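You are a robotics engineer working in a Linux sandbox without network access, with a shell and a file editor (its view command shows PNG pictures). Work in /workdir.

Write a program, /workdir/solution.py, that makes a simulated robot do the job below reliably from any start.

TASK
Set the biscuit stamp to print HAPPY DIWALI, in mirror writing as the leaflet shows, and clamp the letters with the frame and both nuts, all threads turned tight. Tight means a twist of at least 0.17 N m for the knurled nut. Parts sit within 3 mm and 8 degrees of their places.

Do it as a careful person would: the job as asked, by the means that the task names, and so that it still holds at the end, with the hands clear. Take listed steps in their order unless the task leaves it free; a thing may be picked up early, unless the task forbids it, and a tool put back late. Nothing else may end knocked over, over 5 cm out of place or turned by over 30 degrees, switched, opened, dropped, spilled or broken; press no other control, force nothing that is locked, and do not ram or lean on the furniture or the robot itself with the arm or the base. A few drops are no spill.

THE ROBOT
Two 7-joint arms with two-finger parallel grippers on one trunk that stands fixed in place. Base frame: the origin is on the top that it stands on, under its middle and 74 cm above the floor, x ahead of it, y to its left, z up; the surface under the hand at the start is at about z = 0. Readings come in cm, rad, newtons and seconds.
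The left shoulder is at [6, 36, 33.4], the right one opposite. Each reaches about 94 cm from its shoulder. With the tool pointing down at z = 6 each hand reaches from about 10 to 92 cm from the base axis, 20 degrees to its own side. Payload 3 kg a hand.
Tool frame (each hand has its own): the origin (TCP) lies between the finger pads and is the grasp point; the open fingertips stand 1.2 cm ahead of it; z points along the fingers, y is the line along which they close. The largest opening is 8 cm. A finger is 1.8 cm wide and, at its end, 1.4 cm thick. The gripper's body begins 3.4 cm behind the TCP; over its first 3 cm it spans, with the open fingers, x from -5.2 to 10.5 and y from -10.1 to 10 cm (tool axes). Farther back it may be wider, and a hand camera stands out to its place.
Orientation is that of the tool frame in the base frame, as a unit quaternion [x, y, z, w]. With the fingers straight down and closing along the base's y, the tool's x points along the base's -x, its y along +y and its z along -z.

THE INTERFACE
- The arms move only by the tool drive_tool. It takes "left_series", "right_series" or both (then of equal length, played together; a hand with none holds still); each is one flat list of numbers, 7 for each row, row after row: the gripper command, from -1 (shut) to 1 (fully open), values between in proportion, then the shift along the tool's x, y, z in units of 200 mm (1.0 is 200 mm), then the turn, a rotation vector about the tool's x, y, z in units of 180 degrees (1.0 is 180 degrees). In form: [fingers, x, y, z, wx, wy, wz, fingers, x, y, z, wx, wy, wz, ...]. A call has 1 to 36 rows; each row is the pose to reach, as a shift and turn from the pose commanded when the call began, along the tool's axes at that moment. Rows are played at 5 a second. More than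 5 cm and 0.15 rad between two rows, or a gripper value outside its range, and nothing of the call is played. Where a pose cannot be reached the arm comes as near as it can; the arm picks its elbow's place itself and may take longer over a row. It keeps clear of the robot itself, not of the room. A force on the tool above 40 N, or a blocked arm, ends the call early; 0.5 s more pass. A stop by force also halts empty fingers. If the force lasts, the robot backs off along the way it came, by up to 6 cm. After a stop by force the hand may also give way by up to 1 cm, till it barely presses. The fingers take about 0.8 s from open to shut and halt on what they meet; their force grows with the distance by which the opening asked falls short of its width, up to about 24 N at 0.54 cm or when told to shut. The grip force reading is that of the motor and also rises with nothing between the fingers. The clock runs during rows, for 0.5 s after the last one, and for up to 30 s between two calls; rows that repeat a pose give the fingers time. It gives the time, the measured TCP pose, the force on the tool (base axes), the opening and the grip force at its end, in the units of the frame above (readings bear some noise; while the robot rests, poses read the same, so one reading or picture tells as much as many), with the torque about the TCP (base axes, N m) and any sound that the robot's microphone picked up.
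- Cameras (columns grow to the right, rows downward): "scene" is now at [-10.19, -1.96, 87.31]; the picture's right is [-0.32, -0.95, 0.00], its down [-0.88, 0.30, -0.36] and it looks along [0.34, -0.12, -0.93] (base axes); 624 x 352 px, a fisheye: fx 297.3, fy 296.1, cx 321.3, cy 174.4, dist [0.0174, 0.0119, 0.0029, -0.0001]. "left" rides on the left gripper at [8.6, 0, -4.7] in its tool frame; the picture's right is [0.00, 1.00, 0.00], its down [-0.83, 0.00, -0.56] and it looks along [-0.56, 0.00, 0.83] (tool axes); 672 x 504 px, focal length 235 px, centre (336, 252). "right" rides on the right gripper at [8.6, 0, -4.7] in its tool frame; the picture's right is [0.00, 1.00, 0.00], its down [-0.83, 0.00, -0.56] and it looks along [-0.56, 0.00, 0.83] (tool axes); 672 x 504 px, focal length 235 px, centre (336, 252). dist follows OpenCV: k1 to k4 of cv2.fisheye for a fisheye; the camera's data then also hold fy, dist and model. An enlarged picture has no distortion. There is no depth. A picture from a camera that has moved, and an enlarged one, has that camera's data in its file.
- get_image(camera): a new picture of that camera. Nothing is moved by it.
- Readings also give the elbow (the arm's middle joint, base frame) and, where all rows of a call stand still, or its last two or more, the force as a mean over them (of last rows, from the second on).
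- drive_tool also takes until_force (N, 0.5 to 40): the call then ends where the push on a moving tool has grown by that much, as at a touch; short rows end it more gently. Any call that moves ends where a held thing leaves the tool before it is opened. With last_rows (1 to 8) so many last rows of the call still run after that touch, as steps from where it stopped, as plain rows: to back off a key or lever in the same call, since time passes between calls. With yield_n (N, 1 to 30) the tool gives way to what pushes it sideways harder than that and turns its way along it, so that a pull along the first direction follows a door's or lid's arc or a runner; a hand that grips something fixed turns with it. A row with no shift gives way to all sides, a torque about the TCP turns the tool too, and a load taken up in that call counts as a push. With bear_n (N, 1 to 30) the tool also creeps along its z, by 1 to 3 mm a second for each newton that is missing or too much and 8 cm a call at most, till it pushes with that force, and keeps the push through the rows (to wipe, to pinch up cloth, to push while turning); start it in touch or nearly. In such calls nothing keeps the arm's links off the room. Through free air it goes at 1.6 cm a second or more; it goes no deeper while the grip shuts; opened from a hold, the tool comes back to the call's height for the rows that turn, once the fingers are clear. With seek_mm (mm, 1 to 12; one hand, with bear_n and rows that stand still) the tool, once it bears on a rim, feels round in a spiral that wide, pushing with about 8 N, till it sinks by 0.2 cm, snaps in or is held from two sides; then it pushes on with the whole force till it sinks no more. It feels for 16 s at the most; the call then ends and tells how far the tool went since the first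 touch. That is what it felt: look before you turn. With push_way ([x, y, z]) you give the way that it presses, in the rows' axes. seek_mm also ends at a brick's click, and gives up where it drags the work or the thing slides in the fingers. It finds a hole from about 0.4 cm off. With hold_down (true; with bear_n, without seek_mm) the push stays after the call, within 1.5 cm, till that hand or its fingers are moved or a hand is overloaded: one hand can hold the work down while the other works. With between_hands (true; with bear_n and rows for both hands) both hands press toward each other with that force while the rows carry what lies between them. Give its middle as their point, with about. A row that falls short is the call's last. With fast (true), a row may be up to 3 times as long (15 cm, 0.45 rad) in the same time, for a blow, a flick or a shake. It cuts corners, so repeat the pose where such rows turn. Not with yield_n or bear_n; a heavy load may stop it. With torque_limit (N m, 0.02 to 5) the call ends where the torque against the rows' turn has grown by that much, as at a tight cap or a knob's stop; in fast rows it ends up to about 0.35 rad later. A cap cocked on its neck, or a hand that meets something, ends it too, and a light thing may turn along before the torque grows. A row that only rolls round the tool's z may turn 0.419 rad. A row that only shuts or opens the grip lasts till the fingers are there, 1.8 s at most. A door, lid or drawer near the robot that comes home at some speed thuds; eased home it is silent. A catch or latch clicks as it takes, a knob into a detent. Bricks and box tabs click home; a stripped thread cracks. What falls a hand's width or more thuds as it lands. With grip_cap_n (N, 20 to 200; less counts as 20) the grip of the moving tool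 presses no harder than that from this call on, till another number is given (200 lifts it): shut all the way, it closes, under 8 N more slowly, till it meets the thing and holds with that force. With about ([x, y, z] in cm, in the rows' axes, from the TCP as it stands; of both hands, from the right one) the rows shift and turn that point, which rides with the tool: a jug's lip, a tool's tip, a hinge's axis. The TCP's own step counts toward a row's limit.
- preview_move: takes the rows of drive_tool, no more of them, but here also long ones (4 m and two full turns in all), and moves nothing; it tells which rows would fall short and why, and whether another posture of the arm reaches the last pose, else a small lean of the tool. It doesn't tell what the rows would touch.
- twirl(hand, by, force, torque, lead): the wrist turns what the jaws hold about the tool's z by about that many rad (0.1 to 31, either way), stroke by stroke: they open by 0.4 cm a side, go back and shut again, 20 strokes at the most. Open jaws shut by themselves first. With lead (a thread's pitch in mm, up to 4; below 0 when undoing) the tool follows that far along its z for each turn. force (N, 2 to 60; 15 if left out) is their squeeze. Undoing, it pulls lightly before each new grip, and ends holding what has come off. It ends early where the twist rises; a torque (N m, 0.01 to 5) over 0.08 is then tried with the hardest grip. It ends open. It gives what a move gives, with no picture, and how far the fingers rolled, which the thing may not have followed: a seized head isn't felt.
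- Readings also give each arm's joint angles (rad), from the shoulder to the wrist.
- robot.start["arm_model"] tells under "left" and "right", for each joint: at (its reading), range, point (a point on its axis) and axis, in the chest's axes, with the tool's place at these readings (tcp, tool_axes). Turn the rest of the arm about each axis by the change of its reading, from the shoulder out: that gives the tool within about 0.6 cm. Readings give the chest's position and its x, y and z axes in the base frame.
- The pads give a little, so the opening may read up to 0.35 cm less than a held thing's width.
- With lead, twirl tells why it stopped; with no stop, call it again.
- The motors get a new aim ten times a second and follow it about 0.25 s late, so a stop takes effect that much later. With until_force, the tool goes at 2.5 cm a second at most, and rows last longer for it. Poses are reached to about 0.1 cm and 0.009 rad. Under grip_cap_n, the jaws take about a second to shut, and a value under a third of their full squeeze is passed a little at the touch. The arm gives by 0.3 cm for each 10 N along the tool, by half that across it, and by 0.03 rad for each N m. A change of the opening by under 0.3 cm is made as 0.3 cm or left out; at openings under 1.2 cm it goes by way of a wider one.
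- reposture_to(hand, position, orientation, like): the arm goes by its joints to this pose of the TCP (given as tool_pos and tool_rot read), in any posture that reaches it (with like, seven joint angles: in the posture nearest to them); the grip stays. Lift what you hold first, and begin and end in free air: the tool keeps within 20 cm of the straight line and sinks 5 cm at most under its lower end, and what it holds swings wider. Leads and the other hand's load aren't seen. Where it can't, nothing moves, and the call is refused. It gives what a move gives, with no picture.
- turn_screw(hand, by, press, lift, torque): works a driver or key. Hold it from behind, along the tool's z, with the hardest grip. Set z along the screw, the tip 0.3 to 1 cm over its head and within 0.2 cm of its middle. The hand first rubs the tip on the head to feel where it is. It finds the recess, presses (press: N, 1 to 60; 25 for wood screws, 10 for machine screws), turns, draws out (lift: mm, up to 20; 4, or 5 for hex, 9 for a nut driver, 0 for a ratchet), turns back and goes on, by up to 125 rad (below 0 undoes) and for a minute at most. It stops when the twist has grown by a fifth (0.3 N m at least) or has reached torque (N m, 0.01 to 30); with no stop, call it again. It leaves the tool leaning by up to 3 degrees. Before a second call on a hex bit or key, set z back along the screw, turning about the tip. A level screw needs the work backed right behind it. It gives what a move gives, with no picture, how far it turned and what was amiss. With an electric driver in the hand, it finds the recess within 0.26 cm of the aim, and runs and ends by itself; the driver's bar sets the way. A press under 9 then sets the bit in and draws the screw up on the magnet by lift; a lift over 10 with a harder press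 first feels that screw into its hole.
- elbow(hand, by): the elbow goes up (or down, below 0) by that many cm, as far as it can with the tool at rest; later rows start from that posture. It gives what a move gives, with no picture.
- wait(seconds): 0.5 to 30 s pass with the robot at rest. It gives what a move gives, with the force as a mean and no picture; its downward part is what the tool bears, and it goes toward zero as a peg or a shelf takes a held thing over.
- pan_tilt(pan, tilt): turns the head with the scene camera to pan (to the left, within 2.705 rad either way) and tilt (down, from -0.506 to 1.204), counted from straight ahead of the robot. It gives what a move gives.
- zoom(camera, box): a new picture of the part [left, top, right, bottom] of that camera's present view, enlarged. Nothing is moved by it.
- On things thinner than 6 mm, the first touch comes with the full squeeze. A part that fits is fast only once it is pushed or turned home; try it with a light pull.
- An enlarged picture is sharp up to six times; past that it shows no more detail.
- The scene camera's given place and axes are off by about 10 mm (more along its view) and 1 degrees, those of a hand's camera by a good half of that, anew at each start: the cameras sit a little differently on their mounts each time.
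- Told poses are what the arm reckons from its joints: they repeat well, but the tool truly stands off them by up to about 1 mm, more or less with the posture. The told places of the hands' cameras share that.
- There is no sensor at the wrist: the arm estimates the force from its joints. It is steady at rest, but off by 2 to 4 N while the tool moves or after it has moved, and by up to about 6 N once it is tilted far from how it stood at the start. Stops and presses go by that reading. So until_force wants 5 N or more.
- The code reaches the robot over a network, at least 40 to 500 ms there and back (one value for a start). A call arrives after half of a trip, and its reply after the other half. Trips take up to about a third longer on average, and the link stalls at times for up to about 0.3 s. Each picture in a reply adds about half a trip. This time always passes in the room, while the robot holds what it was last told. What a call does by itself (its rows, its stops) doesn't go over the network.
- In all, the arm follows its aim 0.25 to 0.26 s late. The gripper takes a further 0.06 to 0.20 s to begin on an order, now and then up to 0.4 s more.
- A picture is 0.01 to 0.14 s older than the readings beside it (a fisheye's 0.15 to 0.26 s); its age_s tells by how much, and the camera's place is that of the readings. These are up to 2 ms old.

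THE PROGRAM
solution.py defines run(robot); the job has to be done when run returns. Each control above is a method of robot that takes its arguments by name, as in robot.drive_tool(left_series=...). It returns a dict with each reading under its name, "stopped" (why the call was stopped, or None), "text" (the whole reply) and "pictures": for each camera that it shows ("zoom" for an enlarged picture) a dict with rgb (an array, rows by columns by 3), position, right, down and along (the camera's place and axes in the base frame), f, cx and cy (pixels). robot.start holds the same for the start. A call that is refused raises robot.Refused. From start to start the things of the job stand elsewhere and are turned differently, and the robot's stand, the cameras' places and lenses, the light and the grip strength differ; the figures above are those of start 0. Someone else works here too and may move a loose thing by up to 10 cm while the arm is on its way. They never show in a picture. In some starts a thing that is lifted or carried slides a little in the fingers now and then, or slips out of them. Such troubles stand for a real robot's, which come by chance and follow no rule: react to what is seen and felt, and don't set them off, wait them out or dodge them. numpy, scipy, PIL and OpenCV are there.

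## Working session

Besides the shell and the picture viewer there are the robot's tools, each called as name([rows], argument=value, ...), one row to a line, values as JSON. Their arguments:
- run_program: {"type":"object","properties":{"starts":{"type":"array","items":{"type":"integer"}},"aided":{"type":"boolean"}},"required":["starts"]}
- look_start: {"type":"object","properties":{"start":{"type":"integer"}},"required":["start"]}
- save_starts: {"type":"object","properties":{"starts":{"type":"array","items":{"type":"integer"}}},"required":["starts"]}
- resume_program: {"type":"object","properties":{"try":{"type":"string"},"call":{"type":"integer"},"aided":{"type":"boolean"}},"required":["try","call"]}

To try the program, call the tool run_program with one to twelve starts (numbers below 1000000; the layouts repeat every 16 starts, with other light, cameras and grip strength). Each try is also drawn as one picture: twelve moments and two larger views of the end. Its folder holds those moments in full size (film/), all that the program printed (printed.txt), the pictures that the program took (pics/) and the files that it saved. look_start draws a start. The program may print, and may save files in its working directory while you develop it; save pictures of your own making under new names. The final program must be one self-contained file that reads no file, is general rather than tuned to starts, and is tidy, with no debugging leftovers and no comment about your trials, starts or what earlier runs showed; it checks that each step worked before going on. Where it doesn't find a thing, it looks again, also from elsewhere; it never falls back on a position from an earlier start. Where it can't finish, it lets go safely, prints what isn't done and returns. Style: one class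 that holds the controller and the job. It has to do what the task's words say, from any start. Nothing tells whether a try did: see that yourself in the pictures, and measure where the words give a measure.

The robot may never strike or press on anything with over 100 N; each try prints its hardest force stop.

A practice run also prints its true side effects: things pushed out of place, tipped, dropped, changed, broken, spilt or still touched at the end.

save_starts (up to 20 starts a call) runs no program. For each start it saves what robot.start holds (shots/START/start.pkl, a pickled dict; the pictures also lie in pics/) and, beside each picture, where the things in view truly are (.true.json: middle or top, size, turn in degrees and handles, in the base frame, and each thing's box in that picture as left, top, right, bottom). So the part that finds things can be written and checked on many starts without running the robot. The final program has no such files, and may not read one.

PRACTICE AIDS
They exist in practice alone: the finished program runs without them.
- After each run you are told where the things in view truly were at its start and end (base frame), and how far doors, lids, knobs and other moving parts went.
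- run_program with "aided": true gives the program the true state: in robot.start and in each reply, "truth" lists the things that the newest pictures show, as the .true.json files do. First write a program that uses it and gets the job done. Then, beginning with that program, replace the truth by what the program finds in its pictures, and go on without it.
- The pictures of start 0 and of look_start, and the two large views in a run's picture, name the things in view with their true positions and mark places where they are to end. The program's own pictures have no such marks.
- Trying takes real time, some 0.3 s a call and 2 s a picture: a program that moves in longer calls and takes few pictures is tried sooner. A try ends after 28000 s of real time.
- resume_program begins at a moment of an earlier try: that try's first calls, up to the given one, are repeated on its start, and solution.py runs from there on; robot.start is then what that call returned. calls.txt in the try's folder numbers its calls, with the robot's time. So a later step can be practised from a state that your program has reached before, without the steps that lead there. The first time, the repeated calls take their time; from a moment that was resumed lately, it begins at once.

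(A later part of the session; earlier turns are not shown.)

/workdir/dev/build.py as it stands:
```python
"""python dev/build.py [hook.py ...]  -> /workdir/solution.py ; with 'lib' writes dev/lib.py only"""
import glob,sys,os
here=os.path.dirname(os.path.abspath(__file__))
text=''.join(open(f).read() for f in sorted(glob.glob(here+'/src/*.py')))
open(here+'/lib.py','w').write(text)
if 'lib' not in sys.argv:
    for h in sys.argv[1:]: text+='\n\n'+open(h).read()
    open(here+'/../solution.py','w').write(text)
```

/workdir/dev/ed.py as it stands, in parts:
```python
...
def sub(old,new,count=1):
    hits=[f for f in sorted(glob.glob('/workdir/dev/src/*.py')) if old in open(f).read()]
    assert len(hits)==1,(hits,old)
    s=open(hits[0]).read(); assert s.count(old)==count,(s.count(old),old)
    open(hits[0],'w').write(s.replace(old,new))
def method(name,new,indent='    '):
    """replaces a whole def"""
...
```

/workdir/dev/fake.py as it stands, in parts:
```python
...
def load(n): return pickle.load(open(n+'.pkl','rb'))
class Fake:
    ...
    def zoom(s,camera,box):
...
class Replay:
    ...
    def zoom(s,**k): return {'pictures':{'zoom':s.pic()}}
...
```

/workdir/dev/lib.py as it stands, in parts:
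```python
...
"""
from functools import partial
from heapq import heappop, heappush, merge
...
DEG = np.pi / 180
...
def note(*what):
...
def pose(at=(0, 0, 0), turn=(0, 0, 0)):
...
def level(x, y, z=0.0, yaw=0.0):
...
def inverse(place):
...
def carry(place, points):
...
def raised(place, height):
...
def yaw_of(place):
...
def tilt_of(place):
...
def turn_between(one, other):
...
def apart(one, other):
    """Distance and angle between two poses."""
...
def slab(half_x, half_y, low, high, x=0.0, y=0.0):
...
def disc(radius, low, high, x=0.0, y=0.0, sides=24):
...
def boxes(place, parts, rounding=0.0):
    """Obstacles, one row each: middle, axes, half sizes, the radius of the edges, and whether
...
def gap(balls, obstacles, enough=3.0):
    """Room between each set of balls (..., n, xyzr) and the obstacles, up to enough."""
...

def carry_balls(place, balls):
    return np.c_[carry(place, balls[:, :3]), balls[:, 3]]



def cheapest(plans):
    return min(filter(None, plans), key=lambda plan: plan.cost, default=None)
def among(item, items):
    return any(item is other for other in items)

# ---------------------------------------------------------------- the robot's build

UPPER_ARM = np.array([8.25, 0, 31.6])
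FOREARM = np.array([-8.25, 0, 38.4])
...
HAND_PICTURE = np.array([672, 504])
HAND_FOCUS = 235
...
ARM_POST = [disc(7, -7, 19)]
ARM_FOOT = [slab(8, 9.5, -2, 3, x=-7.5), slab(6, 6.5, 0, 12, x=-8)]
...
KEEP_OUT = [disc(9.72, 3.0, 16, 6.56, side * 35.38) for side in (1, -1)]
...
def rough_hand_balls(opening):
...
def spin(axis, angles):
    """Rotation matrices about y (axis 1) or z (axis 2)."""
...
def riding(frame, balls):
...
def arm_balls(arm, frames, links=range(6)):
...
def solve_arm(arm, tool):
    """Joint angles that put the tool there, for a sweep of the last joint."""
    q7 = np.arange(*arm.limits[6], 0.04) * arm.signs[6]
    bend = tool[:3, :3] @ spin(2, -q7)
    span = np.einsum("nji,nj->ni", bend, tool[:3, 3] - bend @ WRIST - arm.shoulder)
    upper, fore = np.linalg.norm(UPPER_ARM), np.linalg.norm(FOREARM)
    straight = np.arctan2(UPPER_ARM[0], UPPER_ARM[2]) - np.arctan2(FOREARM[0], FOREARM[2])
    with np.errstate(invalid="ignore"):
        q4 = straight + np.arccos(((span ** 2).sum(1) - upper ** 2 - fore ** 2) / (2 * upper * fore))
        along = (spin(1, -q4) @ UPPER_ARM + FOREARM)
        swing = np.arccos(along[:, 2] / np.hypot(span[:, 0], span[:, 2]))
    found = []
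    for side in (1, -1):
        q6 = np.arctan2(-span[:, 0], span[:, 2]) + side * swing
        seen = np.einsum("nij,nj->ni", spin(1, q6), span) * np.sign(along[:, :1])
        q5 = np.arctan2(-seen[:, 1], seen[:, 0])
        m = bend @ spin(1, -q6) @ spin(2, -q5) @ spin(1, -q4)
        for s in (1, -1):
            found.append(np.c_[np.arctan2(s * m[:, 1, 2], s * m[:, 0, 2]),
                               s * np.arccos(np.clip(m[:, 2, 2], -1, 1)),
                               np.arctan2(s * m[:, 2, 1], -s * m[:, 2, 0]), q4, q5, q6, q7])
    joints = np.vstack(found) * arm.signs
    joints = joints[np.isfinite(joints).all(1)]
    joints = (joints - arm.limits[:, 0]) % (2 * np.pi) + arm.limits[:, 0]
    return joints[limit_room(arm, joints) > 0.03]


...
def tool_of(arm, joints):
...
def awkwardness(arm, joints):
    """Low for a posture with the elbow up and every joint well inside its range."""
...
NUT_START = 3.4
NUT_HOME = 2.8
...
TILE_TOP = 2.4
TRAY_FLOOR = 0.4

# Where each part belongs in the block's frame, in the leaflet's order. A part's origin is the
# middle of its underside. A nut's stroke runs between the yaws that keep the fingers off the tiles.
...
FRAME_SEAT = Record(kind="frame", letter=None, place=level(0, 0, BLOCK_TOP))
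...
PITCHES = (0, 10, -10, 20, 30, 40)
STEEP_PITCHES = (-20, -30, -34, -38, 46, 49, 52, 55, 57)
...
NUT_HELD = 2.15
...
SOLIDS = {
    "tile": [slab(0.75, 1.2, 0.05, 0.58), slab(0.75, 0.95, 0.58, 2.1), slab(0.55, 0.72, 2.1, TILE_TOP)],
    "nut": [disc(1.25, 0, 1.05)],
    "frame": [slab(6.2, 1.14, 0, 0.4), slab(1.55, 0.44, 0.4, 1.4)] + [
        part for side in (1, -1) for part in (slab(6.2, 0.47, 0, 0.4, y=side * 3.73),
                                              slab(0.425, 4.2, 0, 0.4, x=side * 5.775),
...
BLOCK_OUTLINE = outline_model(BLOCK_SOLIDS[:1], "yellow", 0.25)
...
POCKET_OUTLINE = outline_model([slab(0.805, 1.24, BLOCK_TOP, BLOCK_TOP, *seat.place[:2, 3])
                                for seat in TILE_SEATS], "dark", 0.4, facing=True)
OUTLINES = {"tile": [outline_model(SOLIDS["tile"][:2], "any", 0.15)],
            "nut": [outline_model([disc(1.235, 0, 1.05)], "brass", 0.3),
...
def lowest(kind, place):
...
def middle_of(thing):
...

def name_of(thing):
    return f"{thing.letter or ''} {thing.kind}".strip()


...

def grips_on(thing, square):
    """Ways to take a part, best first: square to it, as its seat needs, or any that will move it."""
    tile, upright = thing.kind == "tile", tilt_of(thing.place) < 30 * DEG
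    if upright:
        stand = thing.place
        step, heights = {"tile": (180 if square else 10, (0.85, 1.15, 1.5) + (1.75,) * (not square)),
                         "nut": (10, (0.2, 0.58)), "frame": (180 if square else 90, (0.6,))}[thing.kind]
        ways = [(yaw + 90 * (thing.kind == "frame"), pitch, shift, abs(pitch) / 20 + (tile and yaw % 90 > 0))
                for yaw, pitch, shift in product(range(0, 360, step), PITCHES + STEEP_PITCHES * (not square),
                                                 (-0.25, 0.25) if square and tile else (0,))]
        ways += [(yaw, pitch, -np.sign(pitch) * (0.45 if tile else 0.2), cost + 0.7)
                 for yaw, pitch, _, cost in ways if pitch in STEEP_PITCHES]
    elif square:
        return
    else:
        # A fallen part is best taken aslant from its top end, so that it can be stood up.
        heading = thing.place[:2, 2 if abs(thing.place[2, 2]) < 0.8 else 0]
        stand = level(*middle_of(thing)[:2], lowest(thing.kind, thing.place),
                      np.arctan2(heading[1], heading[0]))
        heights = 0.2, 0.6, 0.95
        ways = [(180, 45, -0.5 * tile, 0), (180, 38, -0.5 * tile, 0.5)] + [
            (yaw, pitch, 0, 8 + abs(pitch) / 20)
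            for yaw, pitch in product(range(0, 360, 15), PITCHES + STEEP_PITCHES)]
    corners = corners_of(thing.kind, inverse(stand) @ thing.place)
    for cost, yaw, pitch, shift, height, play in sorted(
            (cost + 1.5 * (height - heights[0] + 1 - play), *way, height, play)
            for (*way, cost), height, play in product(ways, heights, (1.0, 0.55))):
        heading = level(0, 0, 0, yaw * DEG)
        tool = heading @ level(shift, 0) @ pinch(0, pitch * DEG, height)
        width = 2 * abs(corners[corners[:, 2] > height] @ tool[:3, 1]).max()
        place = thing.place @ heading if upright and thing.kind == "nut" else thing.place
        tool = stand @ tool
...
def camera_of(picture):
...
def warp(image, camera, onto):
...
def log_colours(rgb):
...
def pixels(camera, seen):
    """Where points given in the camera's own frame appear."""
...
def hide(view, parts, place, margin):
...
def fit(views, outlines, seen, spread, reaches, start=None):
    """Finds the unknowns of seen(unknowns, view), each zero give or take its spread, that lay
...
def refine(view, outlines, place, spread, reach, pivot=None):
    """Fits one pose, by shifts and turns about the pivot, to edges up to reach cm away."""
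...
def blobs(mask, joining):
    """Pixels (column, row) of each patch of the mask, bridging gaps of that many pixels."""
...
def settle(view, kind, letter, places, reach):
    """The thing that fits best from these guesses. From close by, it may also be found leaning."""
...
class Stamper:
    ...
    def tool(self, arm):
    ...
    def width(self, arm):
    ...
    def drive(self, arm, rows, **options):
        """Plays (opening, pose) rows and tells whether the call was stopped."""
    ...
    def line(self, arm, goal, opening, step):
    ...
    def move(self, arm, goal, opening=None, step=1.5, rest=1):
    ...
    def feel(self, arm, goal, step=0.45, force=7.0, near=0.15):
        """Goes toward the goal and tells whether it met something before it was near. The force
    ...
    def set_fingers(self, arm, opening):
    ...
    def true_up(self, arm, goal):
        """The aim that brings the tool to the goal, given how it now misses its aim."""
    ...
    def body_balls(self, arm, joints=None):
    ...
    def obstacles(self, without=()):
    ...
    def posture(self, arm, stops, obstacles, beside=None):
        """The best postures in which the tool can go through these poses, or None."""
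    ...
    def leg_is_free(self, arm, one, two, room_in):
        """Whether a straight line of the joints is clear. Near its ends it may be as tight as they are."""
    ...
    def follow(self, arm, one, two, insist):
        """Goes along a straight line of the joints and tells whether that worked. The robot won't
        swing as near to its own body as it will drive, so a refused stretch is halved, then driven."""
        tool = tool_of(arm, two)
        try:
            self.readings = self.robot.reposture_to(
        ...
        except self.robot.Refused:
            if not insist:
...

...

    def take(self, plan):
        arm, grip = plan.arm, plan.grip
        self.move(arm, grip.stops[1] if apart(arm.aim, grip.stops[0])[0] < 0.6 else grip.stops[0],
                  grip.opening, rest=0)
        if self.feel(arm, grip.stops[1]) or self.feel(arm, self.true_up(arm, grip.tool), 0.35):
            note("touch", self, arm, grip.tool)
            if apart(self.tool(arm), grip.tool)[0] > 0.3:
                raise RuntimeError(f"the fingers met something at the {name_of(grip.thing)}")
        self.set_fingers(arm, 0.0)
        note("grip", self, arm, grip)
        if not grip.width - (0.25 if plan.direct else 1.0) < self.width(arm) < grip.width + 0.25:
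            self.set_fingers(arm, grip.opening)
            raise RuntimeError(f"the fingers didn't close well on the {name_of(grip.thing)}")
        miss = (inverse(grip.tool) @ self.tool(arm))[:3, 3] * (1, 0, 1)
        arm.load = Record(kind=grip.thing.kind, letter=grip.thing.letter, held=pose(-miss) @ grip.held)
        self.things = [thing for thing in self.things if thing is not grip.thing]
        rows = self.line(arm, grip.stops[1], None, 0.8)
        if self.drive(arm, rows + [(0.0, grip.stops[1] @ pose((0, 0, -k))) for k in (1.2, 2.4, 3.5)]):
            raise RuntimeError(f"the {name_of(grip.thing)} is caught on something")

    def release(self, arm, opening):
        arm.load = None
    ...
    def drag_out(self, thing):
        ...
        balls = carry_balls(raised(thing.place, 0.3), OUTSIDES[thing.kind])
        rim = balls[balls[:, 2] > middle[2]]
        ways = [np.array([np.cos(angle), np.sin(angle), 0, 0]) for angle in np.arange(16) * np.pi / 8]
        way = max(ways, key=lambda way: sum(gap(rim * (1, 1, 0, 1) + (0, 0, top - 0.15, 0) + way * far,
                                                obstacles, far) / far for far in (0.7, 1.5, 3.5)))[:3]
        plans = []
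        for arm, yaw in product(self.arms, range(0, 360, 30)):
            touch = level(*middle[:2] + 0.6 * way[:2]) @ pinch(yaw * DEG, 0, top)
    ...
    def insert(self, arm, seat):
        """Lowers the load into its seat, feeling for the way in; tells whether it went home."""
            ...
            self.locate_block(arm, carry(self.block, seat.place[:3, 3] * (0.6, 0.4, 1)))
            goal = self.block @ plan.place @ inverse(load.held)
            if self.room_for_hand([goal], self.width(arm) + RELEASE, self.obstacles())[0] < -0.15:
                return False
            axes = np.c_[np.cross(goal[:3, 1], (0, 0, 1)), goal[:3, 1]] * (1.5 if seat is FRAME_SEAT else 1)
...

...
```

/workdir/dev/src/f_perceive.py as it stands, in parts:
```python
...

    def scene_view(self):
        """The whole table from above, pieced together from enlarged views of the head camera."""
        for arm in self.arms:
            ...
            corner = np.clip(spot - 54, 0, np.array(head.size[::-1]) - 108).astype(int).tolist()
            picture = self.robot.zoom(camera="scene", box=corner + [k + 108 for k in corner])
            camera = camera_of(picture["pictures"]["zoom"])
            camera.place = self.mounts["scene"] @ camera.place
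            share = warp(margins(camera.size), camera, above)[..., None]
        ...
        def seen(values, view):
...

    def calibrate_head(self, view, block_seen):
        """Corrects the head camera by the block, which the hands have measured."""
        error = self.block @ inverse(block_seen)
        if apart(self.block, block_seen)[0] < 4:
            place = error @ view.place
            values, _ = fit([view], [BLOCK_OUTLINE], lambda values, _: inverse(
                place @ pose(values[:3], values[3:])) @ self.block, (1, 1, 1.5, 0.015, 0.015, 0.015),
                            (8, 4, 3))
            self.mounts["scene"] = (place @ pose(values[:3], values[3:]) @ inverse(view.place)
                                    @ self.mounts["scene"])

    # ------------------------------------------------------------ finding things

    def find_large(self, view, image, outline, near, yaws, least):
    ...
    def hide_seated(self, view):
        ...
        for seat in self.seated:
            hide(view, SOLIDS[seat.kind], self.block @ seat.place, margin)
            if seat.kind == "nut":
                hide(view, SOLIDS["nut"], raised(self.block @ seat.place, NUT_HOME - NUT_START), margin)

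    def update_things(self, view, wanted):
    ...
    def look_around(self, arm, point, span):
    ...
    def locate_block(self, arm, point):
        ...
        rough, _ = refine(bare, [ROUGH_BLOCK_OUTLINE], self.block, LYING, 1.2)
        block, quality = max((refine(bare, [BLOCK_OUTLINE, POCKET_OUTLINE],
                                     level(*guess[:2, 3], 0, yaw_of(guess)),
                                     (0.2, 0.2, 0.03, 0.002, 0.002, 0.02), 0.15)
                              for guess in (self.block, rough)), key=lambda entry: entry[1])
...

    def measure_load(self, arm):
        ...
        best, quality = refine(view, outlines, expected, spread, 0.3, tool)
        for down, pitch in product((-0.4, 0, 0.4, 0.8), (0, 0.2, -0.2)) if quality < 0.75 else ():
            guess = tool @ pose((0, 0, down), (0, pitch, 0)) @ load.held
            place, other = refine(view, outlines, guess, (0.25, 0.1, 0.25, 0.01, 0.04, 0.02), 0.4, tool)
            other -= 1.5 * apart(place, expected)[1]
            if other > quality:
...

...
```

```bash
cd /workdir; cp -r dev/src dev/src_035; awk 'length>100 {print FILENAME":"FNR": "length}' dev/src/*.py | wc -l; awk 'length>100 {print FILENAME":"FNR":"$0}' dev/src/*.py | sed 's#dev/src/##' | cut -c1-150; cat dev/ed.py
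```

```text
54
b_robot.py:109:        q4 = straight + np.arccos(((span ** 2).sum(1) - upper ** 2 - fore ** 2) / (2 * upper * fore))
c_parts.py:32:# How far the hand may lean to take a part; the steep leans only serve to move it out of a tight spot.
c_parts.py:88:    "tile": [slab(0.75, 1.2, 0.05, 0.58), slab(0.75, 0.95, 0.58, 2.1), slab(0.55, 0.72, 2.1, TILE_TOP)],
c_parts.py:158:    """Ways to take a part, best first: square to it, as its seat needs, or any that will move it."""
c_parts.py:162:        step, heights = {"tile": (180 if square else 10, (0.85, 1.15, 1.5) + (1.75,) * (not square)),
c_parts.py:163:                         "nut": (10, (0.2, 0.58)), "frame": (180 if square else 90, (0.6,))}[thing.kind]
c_parts.py:164:        ways = [(yaw + 90 * (thing.kind == "frame"), pitch, shift, abs(pitch) / 20 + (tile and yaw % 90 > 0))
c_parts.py:165:                for yaw, pitch, shift in product(range(0, 360, step), PITCHES + STEEP_PITCHES * (not square),
d_vision.py:58:                  wood=np.minimum(a - b, 0.35), dark=-logs[..., 1], hidden=np.zeros(camera.size, np.uint8))
d_vision.py:175:            return np.concatenate([(pixels(view, carry(seen(values, view), points)) * normals).sum(1)
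d_vision.py:183:            trust = weights / (1 + ((miss + slopes @ step) / (slack * noise)) ** 2) / (2 * noise) ** 2
e_motion.py:109:        return np.vstack([*arm_balls(arm, frames), *riding(frames[-1], rough_hand_balls(arm.opening))])
e_motion.py:123:                 for parts, rounding in ((ARM_POST, 7), (ARM_FOOT, 2))] + [boxes(np.eye(4), KEEP_OUT)]
e_motion.py:154:        own = np.linalg.norm(outer[..., :3] - inner[..., :3], axis=3) - outer[..., 3] - inner[..., 3]
e_motion.py:175:                steps = abs(chain[-1][:, None] + np.eye(7)[6] * roll - joints) * (0.3, 1, 0.3, 1, 1, 1, 2)
e_motion.py:181:            strain = awkwardness(arm, chain[-1]) + 0.3 * (3 - room) + 0.1 * np.maximum(22 - to_wall, 0)
e_motion.py:185:        return Record(arm=arm, stops=stops, joints=np.array(chain)[:, cost.argmin()], cost=cost.min())
e_motion.py:188:        """Whether a straight line of the joints is clear. Near its ends it may be as tight as they are."""
e_motion.py:201:        """Postures to pass on the way to the goal: the shortest way over a growing, random road map."""
e_motion.py:202:        room_in = partial(self.room_for_arm, arm, obstacles=self.obstacles(), opening=self.width(arm),
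e_motion.py:213:                    free[leg] = (tuple(nodes[leg[0]].round(1)), tuple(nodes[last])) not in refused and (
e_motion.py:227:                joints = joints[np.argsort(abs(joints - guess).sum(1) + awkwardness(arm, joints))[:1]]
e_motion.py:234:        swing as near to its own body as it will drive, so a refused stretch is halved, then driven."""
e_motion.py:285:            self.move(arm, level(40, *arm.aim[1:3, 3]) @ pose(turn=turn_between(np.eye(4), arm.aim)),
f_perceive.py:22:            total = total + share * warp(log_colours(picture["pictures"]["zoom"]["rgb"]), camera, above)
f_perceive.py:39:        spot = np.clip(HAND_PICTURE / 2 + HAND_FOCUS * seen[:2] / seen[2], half, HAND_PICTURE - half)
f_perceive.py:85:        values, quality = fit(views, [BLOCK_OUTLINE, POCKET_OUTLINE], seen, spread, (6, 4, 3, 3), values)
f_perceive.py:98:                place @ pose(values[:3], values[3:])) @ self.block, (1, 1, 1.5, 0.015, 0.015, 0.015),
f_perceive.py:139:        checks = cv2.morphologyEx(checks.astype(np.uint8), cv2.MORPH_OPEN, np.ones((5, 5), np.uint8))
f_perceive.py:142:            ring = np.float32([at_height(view, pixel, 1.5)[:2] for pixel in cv2.convexHull(blob)[:, 0]])
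f_perceive.py:182:        choices.append(settle(view, kind, None, [upright] + [place for _, place in ranked[:4]], 0.2))
f_perceive.py:192:            for blob in blobs(mask & (view.hidden == 0), int(scale * (0.15 if kind == "nut" else 0.5))):
f_perceive.py:205:                hide(view, SOLIDS["nut"], raised(self.block @ seat.place, NUT_HOME - NUT_START), margin)
f_perceive.py:219:        for thing in sorted(found, key=lambda thing: -thing.quality - 0.2 * bool(thing.letter)) + kept:
f_perceive.py:221:            if not any(np.linalg.norm((middle_of(thing) - middle_of(known))[:2]) < (20 if large else 1.35)
f_perceive.py:255:            spots = [first] + sorted(spots, key=lambda spot: np.linalg.norm(np.subtract(spot, first)))
f_perceive.py:256:        doubtful = sorted((thing for thing in self.things if thing.kind == kind and not thing.close),
f_perceive.py:259:            (spot, side, 25) for group in (spots[:3], spots[3:]) for side in (0, 1) for spot in group]
f_perceive.py:300:            place, other = refine(view, outlines, guess, (0.25, 0.1, 0.25, 0.01, 0.04, 0.02), 0.4, tool)
g_job.py:26:        for grip in merge(*(grips_on(thing, bool(seat)) for thing in things), key=lambda grip: grip.cost):
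g_job.py:69:        arm.load = Record(kind=grip.thing.kind, letter=grip.thing.letter, held=pose(-miss) @ grip.held)
g_job.py:72:        if self.drive(arm, rows + [(0.0, grip.stops[1] @ pose((0, 0, -k))) for k in (1.2, 2.4, 3.5)]):
g_job.py:87:        unrest = [carry(tool @ load.held, centre)[2] + 0.6 * tilt_of(tool @ load.held) for tool in tools]
g_job.py:92:        """A way to a free spot of the table. A part that will lie there needs room to be stood up."""
g_job.py:137:        ways = [np.array([np.cos(angle), np.sin(angle), 0, 0]) for angle in np.arange(16) * np.pi / 8]
g_job.py:138:        way = max(ways, key=lambda way: sum(gap(rim * (1, 1, 0, 1) + (0, 0, top - 0.15, 0) + way * far,
g_job.py:139:                                                obstacles, far) / far for far in (0.7, 1.5, 3.5)))[:3]
g_job.py:167:            return [thing for thing in self.things if (thing.kind, thing.letter) == (seat.kind, letter)]
g_job.py:193:                self.look_around(plan.arm, middle_of(plan.grip.thing), 10 if seat.kind == "frame" else 8)
g_job.py:215:            self.move(arm, raised(self.block @ plan.place @ inverse(load.held), 4.9 - seat.place[2, 3]),
g_job.py:222:            axes = np.c_[np.cross(goal[:3, 1], (0, 0, 1)), goal[:3, 1]] * (1.5 if seat is FRAME_SEAT else 1)
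g_job.py:272:            jobs = [(arm, [raised(sweep[1], 6), sweep[1]] + sweep), (self.other(arm), [raised(cage, 6), cage])]
g_job.py:275:            second = first and self.posture(*second, obstacles, self.body_balls(first.arm, first.joints))
g_job.py:313:                if self.drive(arm, stroke * min(count - done, 3)) or self.width(arm) < NUT_HELD + 0.08:
import glob
def sub(old,new,count=1):
    hits=[f for f in sorted(glob.glob('/workdir/dev/src/*.py')) if old in open(f).read()]
    assert len(hits)==1,(hits,old)
    s=open(hits[0]).read(); assert s.count(old)==count,(s.count(old),old)
    open(hits[0],'w').write(s.replace(old,new))
def method(name,new,indent='    '):
    """replaces a whole def"""
    import re
    hits=[f for f in sorted(glob.glob('/workdir/dev/src/*.py')) if f'\n{indent}def {name}(' in open(f).read()]
    assert len(hits)==1,(hits,name)
    s=open(hits[0]).read(); a=s.index(f'\n{indent}def {name}(')+1
    m=re.search(r'\n+(?=(%s)?[^\s)])'%indent if indent else r'\n+(?=[^\s)])',s[a+5:])
    b=a+5+m.start() if m else len(s.rstrip('\n'))
    open(hits[0],'w').write(s[:a]+new.strip('\n')+s[b:])
```

```bash
cd /workdir/dev; cat > /tmp/tidy1.py <<'EOF'
import sys; sys.path.insert(0,'/workdir/dev')
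from ed import *
sub('''def carry_balls(place, balls):
    return np.c_[carry(place, balls[:, :3]), balls[:, 3]]



''','''def carry_balls(place, balls):
    return np.c_[carry(place, balls[:, :3]), balls[:, 3]]


''')
sub('''    return any(item is other for other in items)
''','''    return any(item is other for other in items)

''')
sub('''    with np.errstate(invalid="ignore"):
        q4 = straight + np.arccos(((span ** 2).sum(1) - upper ** 2 - fore ** 2) / (2 * upper * fore))
        along = (spin(1, -q4) @ UPPER_ARM + FOREARM)
''','''    stretch = ((span ** 2).sum(1) - upper ** 2 - fore ** 2) / (2 * upper * fore)
    with np.errstate(invalid="ignore"):
        q4 = straight + np.arccos(stretch)
        along = spin(1, -q4) @ UPPER_ARM + FOREARM
''')
sub('''# How far the hand may lean to take a part; the steep leans only serve to move it out of a tight spot.''',
    '''# How far the hand may lean to take a part, in degrees. The steep leans only serve to move a part
# out of a tight spot.''')
sub('''    "tile": [slab(0.75, 1.2, 0.05, 0.58), slab(0.75, 0.95, 0.58, 2.1), slab(0.55, 0.72, 2.1, TILE_TOP)],
''','''    "tile": [slab(0.75, 1.2, 0.05, 0.58), slab(0.75, 0.95, 0.58, 2.1),
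             slab(0.55, 0.72, 2.1, TILE_TOP)],
''')
sub('''def grips_on(thing, square):
    """Ways to take a part, best first: square to it, as its seat needs, or any that will move it."""
    tile, upright = thing.kind == "tile", tilt_of(thing.place) < 30 * DEG
    if upright:
        stand = thing.place
        step, heights = {"tile": (180 if square else 10, (0.85, 1.15, 1.5) + (1.75,) * (not square)),
                         "nut": (10, (0.2, 0.58)), "frame": (180 if square else 90, (0.6,))}[thing.kind]
        ways = [(yaw + 90 * (thing.kind == "frame"), pitch, shift, abs(pitch) / 20 + (tile and yaw % 90 > 0))
                for yaw, pitch, shift in product(range(0, 360, step), PITCHES + STEEP_PITCHES * (not square),
                                                 (-0.25, 0.25) if square and tile else (0,))]
        ways += [(yaw, pitch, -np.sign(pitch) * (0.45 if tile else 0.2), cost + 0.7)
                 for yaw, pitch, _, cost in ways if pitch in STEEP_PITCHES]
    elif square:
        return
    else:
        # A fallen part is best taken aslant from its top end, so that it can be stood up.
        heading = thing.place[:2, 2 if abs(thing.place[2, 2]) < 0.8 else 0]
        stand = level(*middle_of(thing)[:2], lowest(thing.kind, thing.place),
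                      np.arctan2(heading[1], heading[0]))
        heights = 0.2, 0.6, 0.95
        ways = [(180, 45, -0.5 * tile, 0), (180, 38, -0.5 * tile, 0.5)] + [
            (yaw, pitch, 0, 8 + abs(pitch) / 20)
            for yaw, pitch in product(range(0, 360, 15), PITCHES + STEEP_PITCHES)]
''','''def ways_to_upright(kind, square):
    """Heights for the fingertips, and the hand's (yaw, pitch, shift, cost), at a standing part."""
    tile = kind == "tile"
    step, heights = {"tile": (180, (0.85, 1.15, 1.5)) if square else (10, (0.85, 1.15, 1.5, 1.75)),
                     "nut": (10, (0.2, 0.58)), "frame": (180 if square else 90, (0.6,))}[kind]
    pitches = PITCHES if square else PITCHES + STEEP_PITCHES
    shifts = (-0.25, 0.25) if square and tile else (0,)
    ways = [(yaw + 90 * (kind == "frame"), pitch, shift, abs(pitch) / 20 + (tile and yaw % 90 > 0))
            for yaw, pitch, shift in product(range(0, 360, step), pitches, shifts)]
    return heights, ways + [(yaw, pitch, -np.sign(pitch) * (0.45 if tile else 0.2), cost + 0.7)
                            for yaw, pitch, _, cost in ways if pitch in STEEP_PITCHES]


def ways_to_fallen(kind):
    """The same for a fallen part. Taken aslant from its top end, it can be stood up."""
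    shift = -0.5 if kind == "tile" else 0.0
    return (0.2, 0.6, 0.95), [(180, 45, shift, 0), (180, 38, shift, 0.5)] + [
        (yaw, pitch, 0, 8 + abs(pitch) / 20)
        for yaw, pitch in product(range(0, 360, 15), PITCHES + STEEP_PITCHES)]


def grips_on(thing, square):
    """Grips on a part, best first: square to it, as its seat needs, or any that will move it."""
    upright = tilt_of(thing.place) < 30 * DEG
    if upright:
        stand = thing.place
        heights, ways = ways_to_upright(thing.kind, square)
    elif square:
        return
    else:
        heading = thing.place[:2, 2 if abs(thing.place[2, 2]) < 0.8 else 0]
        stand = level(*middle_of(thing)[:2], lowest(thing.kind, thing.place),
                      np.arctan2(heading[1], heading[0]))
        heights, ways = ways_to_fallen(thing.kind)
''')
sub('''                  wood=np.minimum(a - b, 0.35), dark=-logs[..., 1], hidden=np.zeros(camera.size, np.uint8))
''','''                  wood=np.minimum(a - b, 0.35), dark=-logs[..., 1],
                  hidden=np.zeros(camera.size, np.uint8))
''')
sub('''            return np.concatenate([(pixels(view, carry(seen(values, view), points)) * normals).sum(1)
                                   - edges for view, (points, normals, edges, _) in found])
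''','''            return np.concatenate([
                (pixels(view, carry(seen(values, view), points)) * normals).sum(1) - edges
                for view, (points, normals, edges, _) in found])
''')
sub('''            trust = weights / (1 + ((miss + slopes @ step) / (slack * noise)) ** 2) / (2 * noise) ** 2
''','''            stray = (miss + slopes @ step) / (slack * noise)
            trust = weights / (1 + stray ** 2) / (2 * noise) ** 2
''')
sub('''        return np.vstack([*arm_balls(arm, frames), *riding(frames[-1], rough_hand_balls(arm.opening))])
''','''        hand = riding(frames[-1], rough_hand_balls(arm.opening))
        return np.vstack([*arm_balls(arm, frames), *hand])
''')
sub('''                 for parts, rounding in ((ARM_POST, 7), (ARM_FOOT, 2))] + [boxes(np.eye(4), KEEP_OUT)]
''','''                 for parts, rounding in ((ARM_POST, 7), (ARM_FOOT, 2))]
        found.append(boxes(np.eye(4), KEEP_OUT))
''')
sub('''        own = np.linalg.norm(outer[..., :3] - inner[..., :3], axis=3) - outer[..., 3] - inner[..., 3]
''','''        own = np.linalg.norm((outer - inner)[..., :3], axis=3) - (outer + inner)[..., 3]
''')
sub('''                steps = abs(chain[-1][:, None] + np.eye(7)[6] * roll - joints) * (0.3, 1, 0.3, 1, 1, 1, 2)
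''','''                rolled = chain[-1] + np.eye(7)[6] * roll
                steps = abs(rolled[:, None] - joints) * (0.3, 1, 0.3, 1, 1, 1, 2)
''')
sub('''            strain = awkwardness(arm, chain[-1]) + 0.3 * (3 - room) + 0.1 * np.maximum(22 - to_wall, 0)
            cost += np.where(room > 1.0, strain, np.inf) / len(stops)
''','''            cramped = 0.3 * (3 - room) + 0.1 * np.maximum(22 - to_wall, 0)
            cost += np.where(room > 1.0, awkwardness(arm, chain[-1]) + cramped, np.inf) / len(stops)
''')
sub('''        return Record(arm=arm, stops=stops, joints=np.array(chain)[:, cost.argmin()], cost=cost.min())
''','''        best = cost.argmin()
        return Record(arm=arm, stops=stops, joints=np.array(chain)[:, best], cost=cost[best])
''')
sub('''        """Whether a straight line of the joints is clear. Near its ends it may be as tight as they are."""
''','''        """Whether a straight line of the joints is clear, or near its ends as clear as they are."""
''')
method('route','''
    def way_over(self, nodes, is_free):
        """The shortest way from the first of these postures to the second, or None."""
        fringe, reached = [(0.0, 0.0, [0])], set()
        while fringe:
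            _, cost, path = heappop(fringe)
            last = path[-1]
            if last in reached or last and not is_free(path[-2], last):
                continue
            if last == 1:
                return [nodes[k] for k in path[1:]]
            reached.add(last)
            for k in set(range(len(nodes))) - reached:
                far = cost + 1 + abs(nodes[k] - nodes[last]).max()
                heappush(fringe, (far + abs(nodes[k] - nodes[1]).max(), far, path + [k]))
        return None

    def route(self, arm, goal, refused):
        """Postures to pass on the way to the goal, from a growing, random road map."""
        room_in = partial(self.room_for_arm, arm, obstacles=self.obstacles(),
                          beside=self.body_balls(self.other(arm)), opening=self.width(arm))
        nodes, chance = [self.joints(arm), goal], np.random.default_rng(len(refused))

        @lru_cache(maxsize=None)
        def is_free(one, two):
            return ((tuple(nodes[one].round(1)), tuple(nodes[two])) not in refused
                    and self.leg_is_free(arm, nodes[one], nodes[two], room_in))

        for spread in np.linspace(2, 14, 16):
            way = self.way_over(nodes, is_free)
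            if way:
                return way
            for one, two in product((nodes[0], goal), (nodes[0], goal) * 2 + (arm.rest,) * 2):
                guess = one + chance.random() * (two - one)
                shift = chance.normal((0, 0, 7), (spread, spread, 4))
                joints = solve_arm(arm, pose(shift) @ tool_of(arm, guess))
                order = np.argsort(abs(joints - guess).sum(1) + awkwardness(arm, joints))
                if len(joints) and room_in(joints[order[:1]])[0] > 1.8:
                    nodes.append(joints[order[0]])
        raise RuntimeError(f"no free way for the {arm.name} arm")
''')
sub('from functools import partial','from functools import lru_cache, partial')
sub('''        """Goes along a straight line of the joints and tells whether that worked. The robot won't
        swing as near to its own body as it will drive, so a refused stretch is halved, then driven."""
''','''        """Goes along a straight line of the joints and tells whether that worked. The robot won't
        swing as near to its body as it will drive, so a refused stretch is halved, then driven."""
''')
sub('''            self.move(arm, level(40, *arm.aim[1:3, 3]) @ pose(turn=turn_between(np.eye(4), arm.aim)),
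                      step=4, rest=0)
''','''            self.move(arm, level(40 - arm.aim[0, 3], 0) @ arm.aim, step=4, rest=0)
''')
sub('''            picture = self.robot.zoom(camera="scene", box=corner + [k + 108 for k in corner])
            camera = camera_of(picture["pictures"]["zoom"])
''','''            picture = self.zoom("scene", corner + [k + 108 for k in corner])
            camera = camera_of(picture)
''')
sub('''warp(log_colours(picture["pictures"]["zoom"]["rgb"]), camera, above)''','''warp(log_colours(picture["rgb"]), camera, above)''')
sub('''    def scene_view(self):
''','''    def zoom(self, camera, box):
        return self.robot.zoom(camera=camera, box=box)["pictures"]["zoom"]

    def scene_view(self):
''')
sub('''        spot = np.clip(HAND_PICTURE / 2 + HAND_FOCUS * seen[:2] / seen[2], half, HAND_PICTURE - half)
        box = np.r_[spot - half, spot + half].round().astype(int).tolist()
        picture = self.robot.zoom(camera=arm.name, box=box)["pictures"]["zoom"]
''','''        spot = HAND_PICTURE / 2 + HAND_FOCUS * seen[:2] / seen[2]
        spot = np.clip(spot, half, HAND_PICTURE - half)
        picture = self.zoom(arm.name, np.r_[spot - half, spot + half].round().astype(int).tolist())
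''')
sub('''        values, quality = fit(views, [BLOCK_OUTLINE, POCKET_OUTLINE], seen, spread, (6, 4, 3, 3), values)
''','''        values, quality = fit(views, STAMP_OUTLINES, seen, spread, (6, 4, 3, 3), values)
''')
sub('''refine(bare, [BLOCK_OUTLINE, POCKET_OUTLINE],
                                     level(*guess[:2, 3], 0, yaw_of(guess)),
''','''refine(bare, STAMP_OUTLINES, level(*guess[:2, 3], 0, yaw_of(guess)),
''')
sub('''OUTLINES = {"tile": [outline''','''STAMP_OUTLINES = [BLOCK_OUTLINE, POCKET_OUTLINE]
OUTLINES = {"tile": [outline''')
method('calibrate_head','''
    def calibrate_head(self, view, block_seen):
        """Corrects the head camera by the block, which the hands have measured."""
        rough = self.block @ inverse(block_seen) @ view.place

        def head(values):
            return rough @ pose(values[:3], values[3:])

        if apart(self.block, block_seen)[0] < 4:
            values, _ = fit([view], [BLOCK_OUTLINE], lambda v, _: inverse(head(v)) @ self.block,
                            (1, 1, 1.5, 0.015, 0.015, 0.015), (8, 4, 3))
            self.mounts["scene"] = head(values) @ inverse(view.place) @ self.mounts["scene"]
''')
sub('''        choices.append(settle(view, kind, None, [upright] + [place for _, place in ranked[:4]], 0.2))
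''','''        guesses = [upright] + [place for _, place in ranked[:4]]
        choices.append(settle(view, kind, None, guesses, 0.2))
''')
sub('''            for blob in blobs(mask & (view.hidden == 0), int(scale * (0.15 if kind == "nut" else 0.5))):
''','''            joining = int(scale * (0.15 if kind == "nut" else 0.5))
            for blob in blobs(mask & (view.hidden == 0), joining):
''')
sub('''            hide(view, SOLIDS[seat.kind], self.block @ seat.place, margin)
            if seat.kind == "nut":
                hide(view, SOLIDS["nut"], raised(self.block @ seat.place, NUT_HOME - NUT_START), margin)
''','''            for lift in (0, NUT_HOME - NUT_START) if seat.kind == "nut" else (0,):
                hide(view, SOLIDS[seat.kind], raised(self.block @ seat.place, lift), margin)
''')
sub('''        for thing in sorted(found, key=lambda thing: -thing.quality - 0.2 * bool(thing.letter)) + kept:
            large = thing.kind == "frame"
            if not any(np.linalg.norm((middle_of(thing) - middle_of(known))[:2]) < (20 if large else 1.35)
                       for known in self.things if (known.kind == "frame") == large):
                self.things.append(thing)
''','''        found.sort(key=lambda thing: -thing.quality - 0.2 * bool(thing.letter))
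        for thing in found + kept:
            if not any(same_thing(thing, known) for known in self.things):
                self.things.append(thing)
''')
sub('''def name_of(thing):
''','''def same_thing(one, other):
    """Whether two sightings are too near to each other to be of two parts."""
    frames = [one.kind, other.kind].count("frame")
    return np.linalg.norm((middle_of(one) - middle_of(other))[:2]) < (1.35, 0, 20)[frames]


def name_of(thing):
''')
sub('''            spots = [first] + sorted(spots, key=lambda spot: np.linalg.norm(np.subtract(spot, first)))
        doubtful = sorted((thing for thing in self.things if thing.kind == kind and not thing.close),
                          key=lambda thing: thing.quality)
        tours = [(middle_of(thing), 0, 15) for thing in doubtful[:3]] + [
            (spot, side, 25) for group in (spots[:3], spots[3:]) for side in (0, 1) for spot in group]
''','''            spots.sort(key=lambda spot: np.linalg.norm(np.subtract(spot, first)))
            spots.insert(0, first)
        doubtful = [thing for thing in self.things if thing.kind == kind and not thing.close]
        doubtful.sort(key=lambda thing: thing.quality)
        tours = [(middle_of(thing), 0, 15) for thing in doubtful[:3]]
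        for group, side in product((spots[:3], spots[3:]), (0, 1)):
            tours += [(spot, side, 25) for spot in group]
''')
sub('''        for down, pitch in product((-0.4, 0, 0.4, 0.8), (0, 0.2, -0.2)) if quality < 0.75 else ():
            guess = tool @ pose((0, 0, down), (0, pitch, 0)) @ load.held
            place, other = refine(view, outlines, guess, (0.25, 0.1, 0.25, 0.01, 0.04, 0.02), 0.4, tool)
''','''        wider = 0.25, 0.1, 0.25, 0.01, 0.04, 0.02
        for down, pitch in product((-0.4, 0, 0.4, 0.8), (0, 0.2, -0.2)) if quality < 0.75 else ():
            guess = tool @ pose((0, 0, down), (0, pitch, 0)) @ load.held
            place, other = refine(view, outlines, guess, wider, 0.4, tool)
''')
sub('''        for grip in merge(*(grips_on(thing, bool(seat)) for thing in things), key=lambda grip: grip.cost):
''','''        grips = (grips_on(thing, bool(seat)) for thing in things)
        for grip in merge(*grips, key=lambda grip: grip.cost):
''')
method('take','''
    def take(self, plan):
        arm, grip, thing = plan.arm, plan.grip, plan.grip.thing
        hover, above, goal = grip.stops
        self.move(arm, above if apart(arm.aim, hover)[0] < 0.6 else hover, grip.opening, rest=0)
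        touched = self.feel(arm, above) or self.feel(arm, self.true_up(arm, goal), 0.35)
        note("touch" if touched else "", self, arm, grip.tool)
        if touched and apart(self.tool(arm), goal)[0] > 0.3:
            raise RuntimeError(f"the fingers met something at the {name_of(thing)}")
        self.set_fingers(arm, 0.0)
        note("grip", self, arm, grip)
        if not grip.width - (0.25 if plan.direct else 1.0) < self.width(arm) < grip.width + 0.25:
            self.set_fingers(arm, grip.opening)
            raise RuntimeError(f"the fingers didn't close well on the {name_of(thing)}")
        miss = (inverse(goal) @ self.tool(arm))[:3, 3] * (1, 0, 1)
        arm.load = Record(kind=thing.kind, letter=thing.letter, held=pose(-miss) @ grip.held)
        self.things = [other for other in self.things if other is not thing]
        back = [(0.0, above @ pose((0, 0, -k))) for k in (1.2, 2.4, 3.5)]
        if self.drive(arm, self.line(arm, above, None, 0.8) + back):
            raise RuntimeError(f"the {name_of(thing)} is caught on something")
''')
sub('''        unrest = [carry(tool @ load.held, centre)[2] + 0.6 * tilt_of(tool @ load.held) for tool in tools]
''','''        places = [tool @ load.held for tool in tools]
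        unrest = [carry(place, centre)[2] + 0.6 * tilt_of(place) for place in places]
''')
sub('''        """A way to a free spot of the table. A part that will lie there needs room to be stood up."""''',
    '''        """A way to a free spot of the table. A part that will lie needs room to be stood up."""''')
sub('''        rim = balls[balls[:, 2] > middle[2]]
        ways = [np.array([np.cos(angle), np.sin(angle), 0, 0]) for angle in np.arange(16) * np.pi / 8]
        way = max(ways, key=lambda way: sum(gap(rim * (1, 1, 0, 1) + (0, 0, top - 0.15, 0) + way * far,
                                                obstacles, far) / far for far in (0.7, 1.5, 3.5)))[:3]
        plans = []
''','''        rim = balls[balls[:, 2] > middle[2]] * (1, 1, 0, 1) + (0, 0, top - 0.15, 0)

        def freedom(way):
            return sum(gap(carry_balls(pose(way * far), rim), obstacles, far) / far
                       for far in (0.7, 1.5, 3.5))

        way, plans = max(disc(1, 0, 0, sides=16)[0], key=freedom), []
''')
sub('''            return [thing for thing in self.things if (thing.kind, thing.letter) == (seat.kind, letter)]
''','''            return [thing for thing in self.things
                    if thing.kind == seat.kind and thing.letter == letter]
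''')
sub('''                self.look_around(plan.arm, middle_of(plan.grip.thing), 10 if seat.kind == "frame" else 8)
''','''                span = 10 if seat is FRAME_SEAT else 8
                self.look_around(plan.arm, middle_of(plan.grip.thing), span)
''')
sub('''            self.move(arm, raised(self.block @ plan.place @ inverse(load.held), 4.9 - seat.place[2, 3]),
                      rest=2)
''','''            goal = self.block @ plan.place @ inverse(load.held)
            self.move(arm, raised(goal, LOOKING_HEIGHT - seat.place[2, 3]), rest=2)
''')
sub('''TRAY_FLOOR = 0.4
''','''TRAY_FLOOR = 0.4
LOOKING_HEIGHT = 4.9
''')
sub('''            axes = np.c_[np.cross(goal[:3, 1], (0, 0, 1)), goal[:3, 1]] * (1.5 if seat is FRAME_SEAT else 1)
            for offset in offsets:
                shifted = pose(axes @ offset) @ goal
''','''            axes = np.c_[np.cross(goal[:3, 1], (0, 0, 1)), goal[:3, 1]]
            for offset in offsets:
                shifted = pose(axes @ offset * (1.5 if seat is FRAME_SEAT else 1)) @ goal
''')
sub('''            jobs = [(arm, [raised(sweep[1], 6), sweep[1]] + sweep), (self.other(arm), [raised(cage, 6), cage])]
            first, second = jobs[::order]
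            first = self.posture(*first, obstacles)
            second = first and self.posture(*second, obstacles, self.body_balls(first.arm, first.joints))
''','''            jobs = [(arm, [raised(sweep[1], 6), sweep[1]] + sweep),
                    (self.other(arm), [raised(cage, 6), cage])][::order]
            first = self.posture(*jobs[0], obstacles)
            second = first and self.posture(*jobs[1], obstacles,
                                            self.body_balls(first.arm, first.joints))
''')
sub('''                if self.drive(arm, stroke * min(count - done, 3)) or self.width(arm) < NUT_HELD + 0.08:
''','''                stopped = self.drive(arm, stroke * min(count - done, 3))
                if stopped or self.width(arm) < NUT_HELD + 0.08:
''')
EOF
python /tmp/tidy1.py && awk 'length>100 {print FILENAME":"FNR":"$0}' src/*.py | cut -c1-150; cat fake.py; cat /tmp/t7.py
```

```text
src/f_perceive.py:143:        checks = cv2.morphologyEx(checks.astype(np.uint8), cv2.MORPH_OPEN, np.ones((5, 5), np.uint8))
src/f_perceive.py:146:            ring = np.float32([at_height(view, pixel, 1.5)[:2] for pixel in cv2.convexHull(blob)[:, 0]])
import sys,pickle,os,time; sys.path.insert(0,'/workdir/dev')
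os.system('python /workdir/dev/build.py lib')
from lib import *
np.set_printoptions(precision=2,suppress=True,linewidth=170)
def load(n): return pickle.load(open(n+'.pkl','rb'))
class Fake:
    class Refused(Exception): pass
    def __init__(s,n):
        s.n=n; s.start=pickle.load(open(f'/workdir/shots/{n}/start.pkl','rb')); s.k=0
    def get_image(s,camera): s.k=0; return {'pictures':{'scene':load(f'/workdir/data/{s.n}/s')['pic']}}
    def zoom(s,camera,box):
        k=s.k; s.k+=1; return {'pictures':{'zoom':load(f'/workdir/data/{s.n}/s{k//4}{k%4}')['pic']}}
def stamper(n):
    c=Stamper(Fake(n)); d=load(f'/workdir/data/{n}/s00'); c.readings=d['read']
    for a in c.arms:
        a.parked=True; j=solve_arm(a,level(42,a.shoulder[1],50)@fingers_down(np.pi)); a.rest=j[awkwardness(a,j).argmin()]
    return c
def truths(n):
    import glob; T={}
    for f in sorted(glob.glob(f'/workdir/data/{n}/*.pkl')):
        for t in load(f[:-4])['truth']: T[t['name'],tuple(np.round(t['centre'],0)) if 'tile' in t['name'] or 'nut' in t['name'] else 0]=t
    return list(T.values())
def show(view,items,path=None,crop=None,S=1):
    im=np.clip(np.exp(view.any)-6,0,255).astype(np.uint8); im[view.hidden>0]=im[view.hidden>0]//2+np.uint8([0,0,70])
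    im=cv2.resize(im,None,fx=S,fy=S,interpolation=cv2.INTER_CUBIC)
    for o,T in items:
        seen=inverse(view.place)@T; p,n,d,w=find_edges(view,o,seen,3); uv=pixels(view,carry(seen,p))
        ok=(w>.5)&(abs((uv*n).sum(1)-d)<1.5)
        for u,k in zip(uv,ok): cv2.circle(im,tuple(np.round(((u+.5)*S-.5)*8).astype(int).tolist()),6,(0,255,0) if k else (255,0,255),-1,cv2.LINE_AA,3)
    if path: cv2.imwrite(path,im[...,::-1])
    return im
def state(n):
    c=stamper(n); vars(c).update(pickle.load(open(f'/tmp/state{n}.pkl','rb'))); old(c); return c
def old(c):
    if hasattr(c,'cloth'): c.cloths=[np.c_[c.cloth,np.zeros(len(c.cloth))]]; del c.cloth
import glob,json
from PIL import Image
class Replay:
    class Refused(Exception): pass
    def __init__(s,files): s.files=list(files)
    def pic(s):
        f=s.files.pop(0); d=json.load(open(f[:-4]+'.json')); d['rgb']=np.array(Image.open(f).convert('RGB')); s.last=f; return d
    def zoom(s,**k): return {'pictures':{'zoom':s.pic()}}
    def get_image(s,**k): return {'pictures':{'scene':s.pic()}}
def restore(d,robot=None):
    c=Stamper.__new__(Stamper); vars(c).update(last_plan=None,failed_plans=[]); vars(c).update(d); old(c); c.robot=robot
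    seats=TILE_SEATS+[FRAME_SEAT]+NUT_SEATS
    c.seated=[seats[k] for k in c.seated]; c.tight=[seats[k] for k in c.tight]; return c
def devpkl(run): return pickle.load(open(glob.glob(f'/workdir/runs/{run}/dev.pkl')[0],'rb'))
def replay(run,call):
    """stamper, arm, point, span, truth as they were at that picture"""
    k,d,name,point,span,truth=pickle.loads(devpkl(run)[1][call])
    files=[f for f in sorted(glob.glob(f'/workdir/runs/{run}/pics/*.png'),key=lambda f:int(os.path.basename(f).split('_')[0])) if not os.path.basename(f).startswith('000')]
    c=restore(d,Replay(files[k-1:]))
    return c,next((a for a in c.arms if a.name==name),None),point,span,truth
def at_step(run,call): return restore(pickle.loads(devpkl(run)[0][call])[1])
"""plans + routes through a whole job, kinematic only"""
import sys; sys.path.insert(0,'/workdir/dev')
from fake import *
import lib
def setj(c,a,j,w=None):
    T=tool_of(a,j); r=c.readings=dict(c.readings); r[a.name+'_joint angles']=j; r[a.name+'_tool_pos']=T[:3,3]; r[a.name+'_tool_rot']=Rotation.from_matrix(T[:3,:3]).as_quat(); a.aim=T
    if w is not None: r[a.name+'_gripper_width']=w; a.opening=w
LEGS=[]
def swing(c,a,goal):
    t0=time.time()
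    try: way=c.route(a,goal,set()); LEGS.append(f'{len(way)}'+(f'({time.time()-t0:.0f}s)' if time.time()-t0>1.5 else ''))
    except RuntimeError: LEGS.append(f'NOWAY({time.time()-t0:.0f}s)')
    setj(c,a,goal); a.parked=False
Stamper.swing=swing
def legs():
    s=','.join(LEGS); LEGS.clear(); return '' if set(s)<=set('1,') else '['+s+']'
for n in map(int,sys.argv[1:]):
    c=state(n); out=[]; T0=time.time()
    for a in c.arms:
        j=solve_arm(a,level(42,a.shoulder[1],50)@fingers_down(np.pi)); a.rest=j[awkwardness(a,j).argmin()]; setj(c,a,a.rest,3.0); a.parked=True
    for seat in TILE_SEATS+[FRAME_SEAT]+NUT_SEATS:
        th=[t for t in c.things if (t.kind,t.letter)==(seat.kind,seat.letter)] or [t for t in c.things if (t.kind,t.letter)==(seat.kind,None)]
        t0=time.time()
        if not th: out.append(name_of(seat)+' MISSING'); c.seated.append(seat); continue
        p=th[0].letter==seat.letter and c.plan_pick(th,seat) or c.plan_pick(th,None); t=time.time()-t0
        if not p: out.append(f'{name_of(seat)} NOPLAN{middle_of(th[0])[:2].round()} {t:.0f}s'); c.things=[x for x in c.things if x is not th[0]]
        else:
            g=p.grip; a=p.arm; pitch=np.degrees(np.arcsin(g.tool[2,0]))
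            c.travel(p); c.things=[x for x in c.things if x is not g.thing]
            if p.direct:
                a.load=Record(kind=seat.kind,letter=seat.letter,held=g.held); setj(c,a,p.joints[0],g.width)
                q=c.plan_seating(a,seat,g.held,g.width,c.obstacles()); c.travel(q); a.load=None; setj(c,a,q.joints[0],g.width+.7)
            out.append(f"{seat.letter or seat.kind}:{a.name[0]}{p.cost:.1f}"+(f' p{pitch:.0f}' if abs(pitch)>3 else '')+('' if p.direct else ' STAGE')+(f'@{middle_of(g.thing)[:2].round()}' if p.cost>4 or not p.direct else '')+(f' {t:.0f}s' if t>4 else '')+legs())
        c.seated.append(seat)
    for seat in NUT_SEATS[::-1]:
        p=c.plan_tightening(seat,NUT_SEATS[seat is NUT_SEATS[0]])
        if p:
            c.travel(p.hold); setj(c,p.hold.arm,p.hold.joints[-1],2.9); c.swing(p.turn.arm,p.turn.joints[0]); c.park(p.turn.arm); setj(c,p.hold.arm,p.hold.joints[0]); c.park(p.hold.arm)
        out.append('T:'+(f'{p.turn.arm.name[0]}{p.cost:.1f} e{link_frames(c.arms[1],(p.hold if p.hold.arm is c.arms[1] else p.turn).joints)[2][1][:,1].min()-c.walls[0,1]:.0f}' if p else 'NONE')+legs())
    print(n,f'{time.time()-T0:.0f}s',' '.join(out),flush=True)
```

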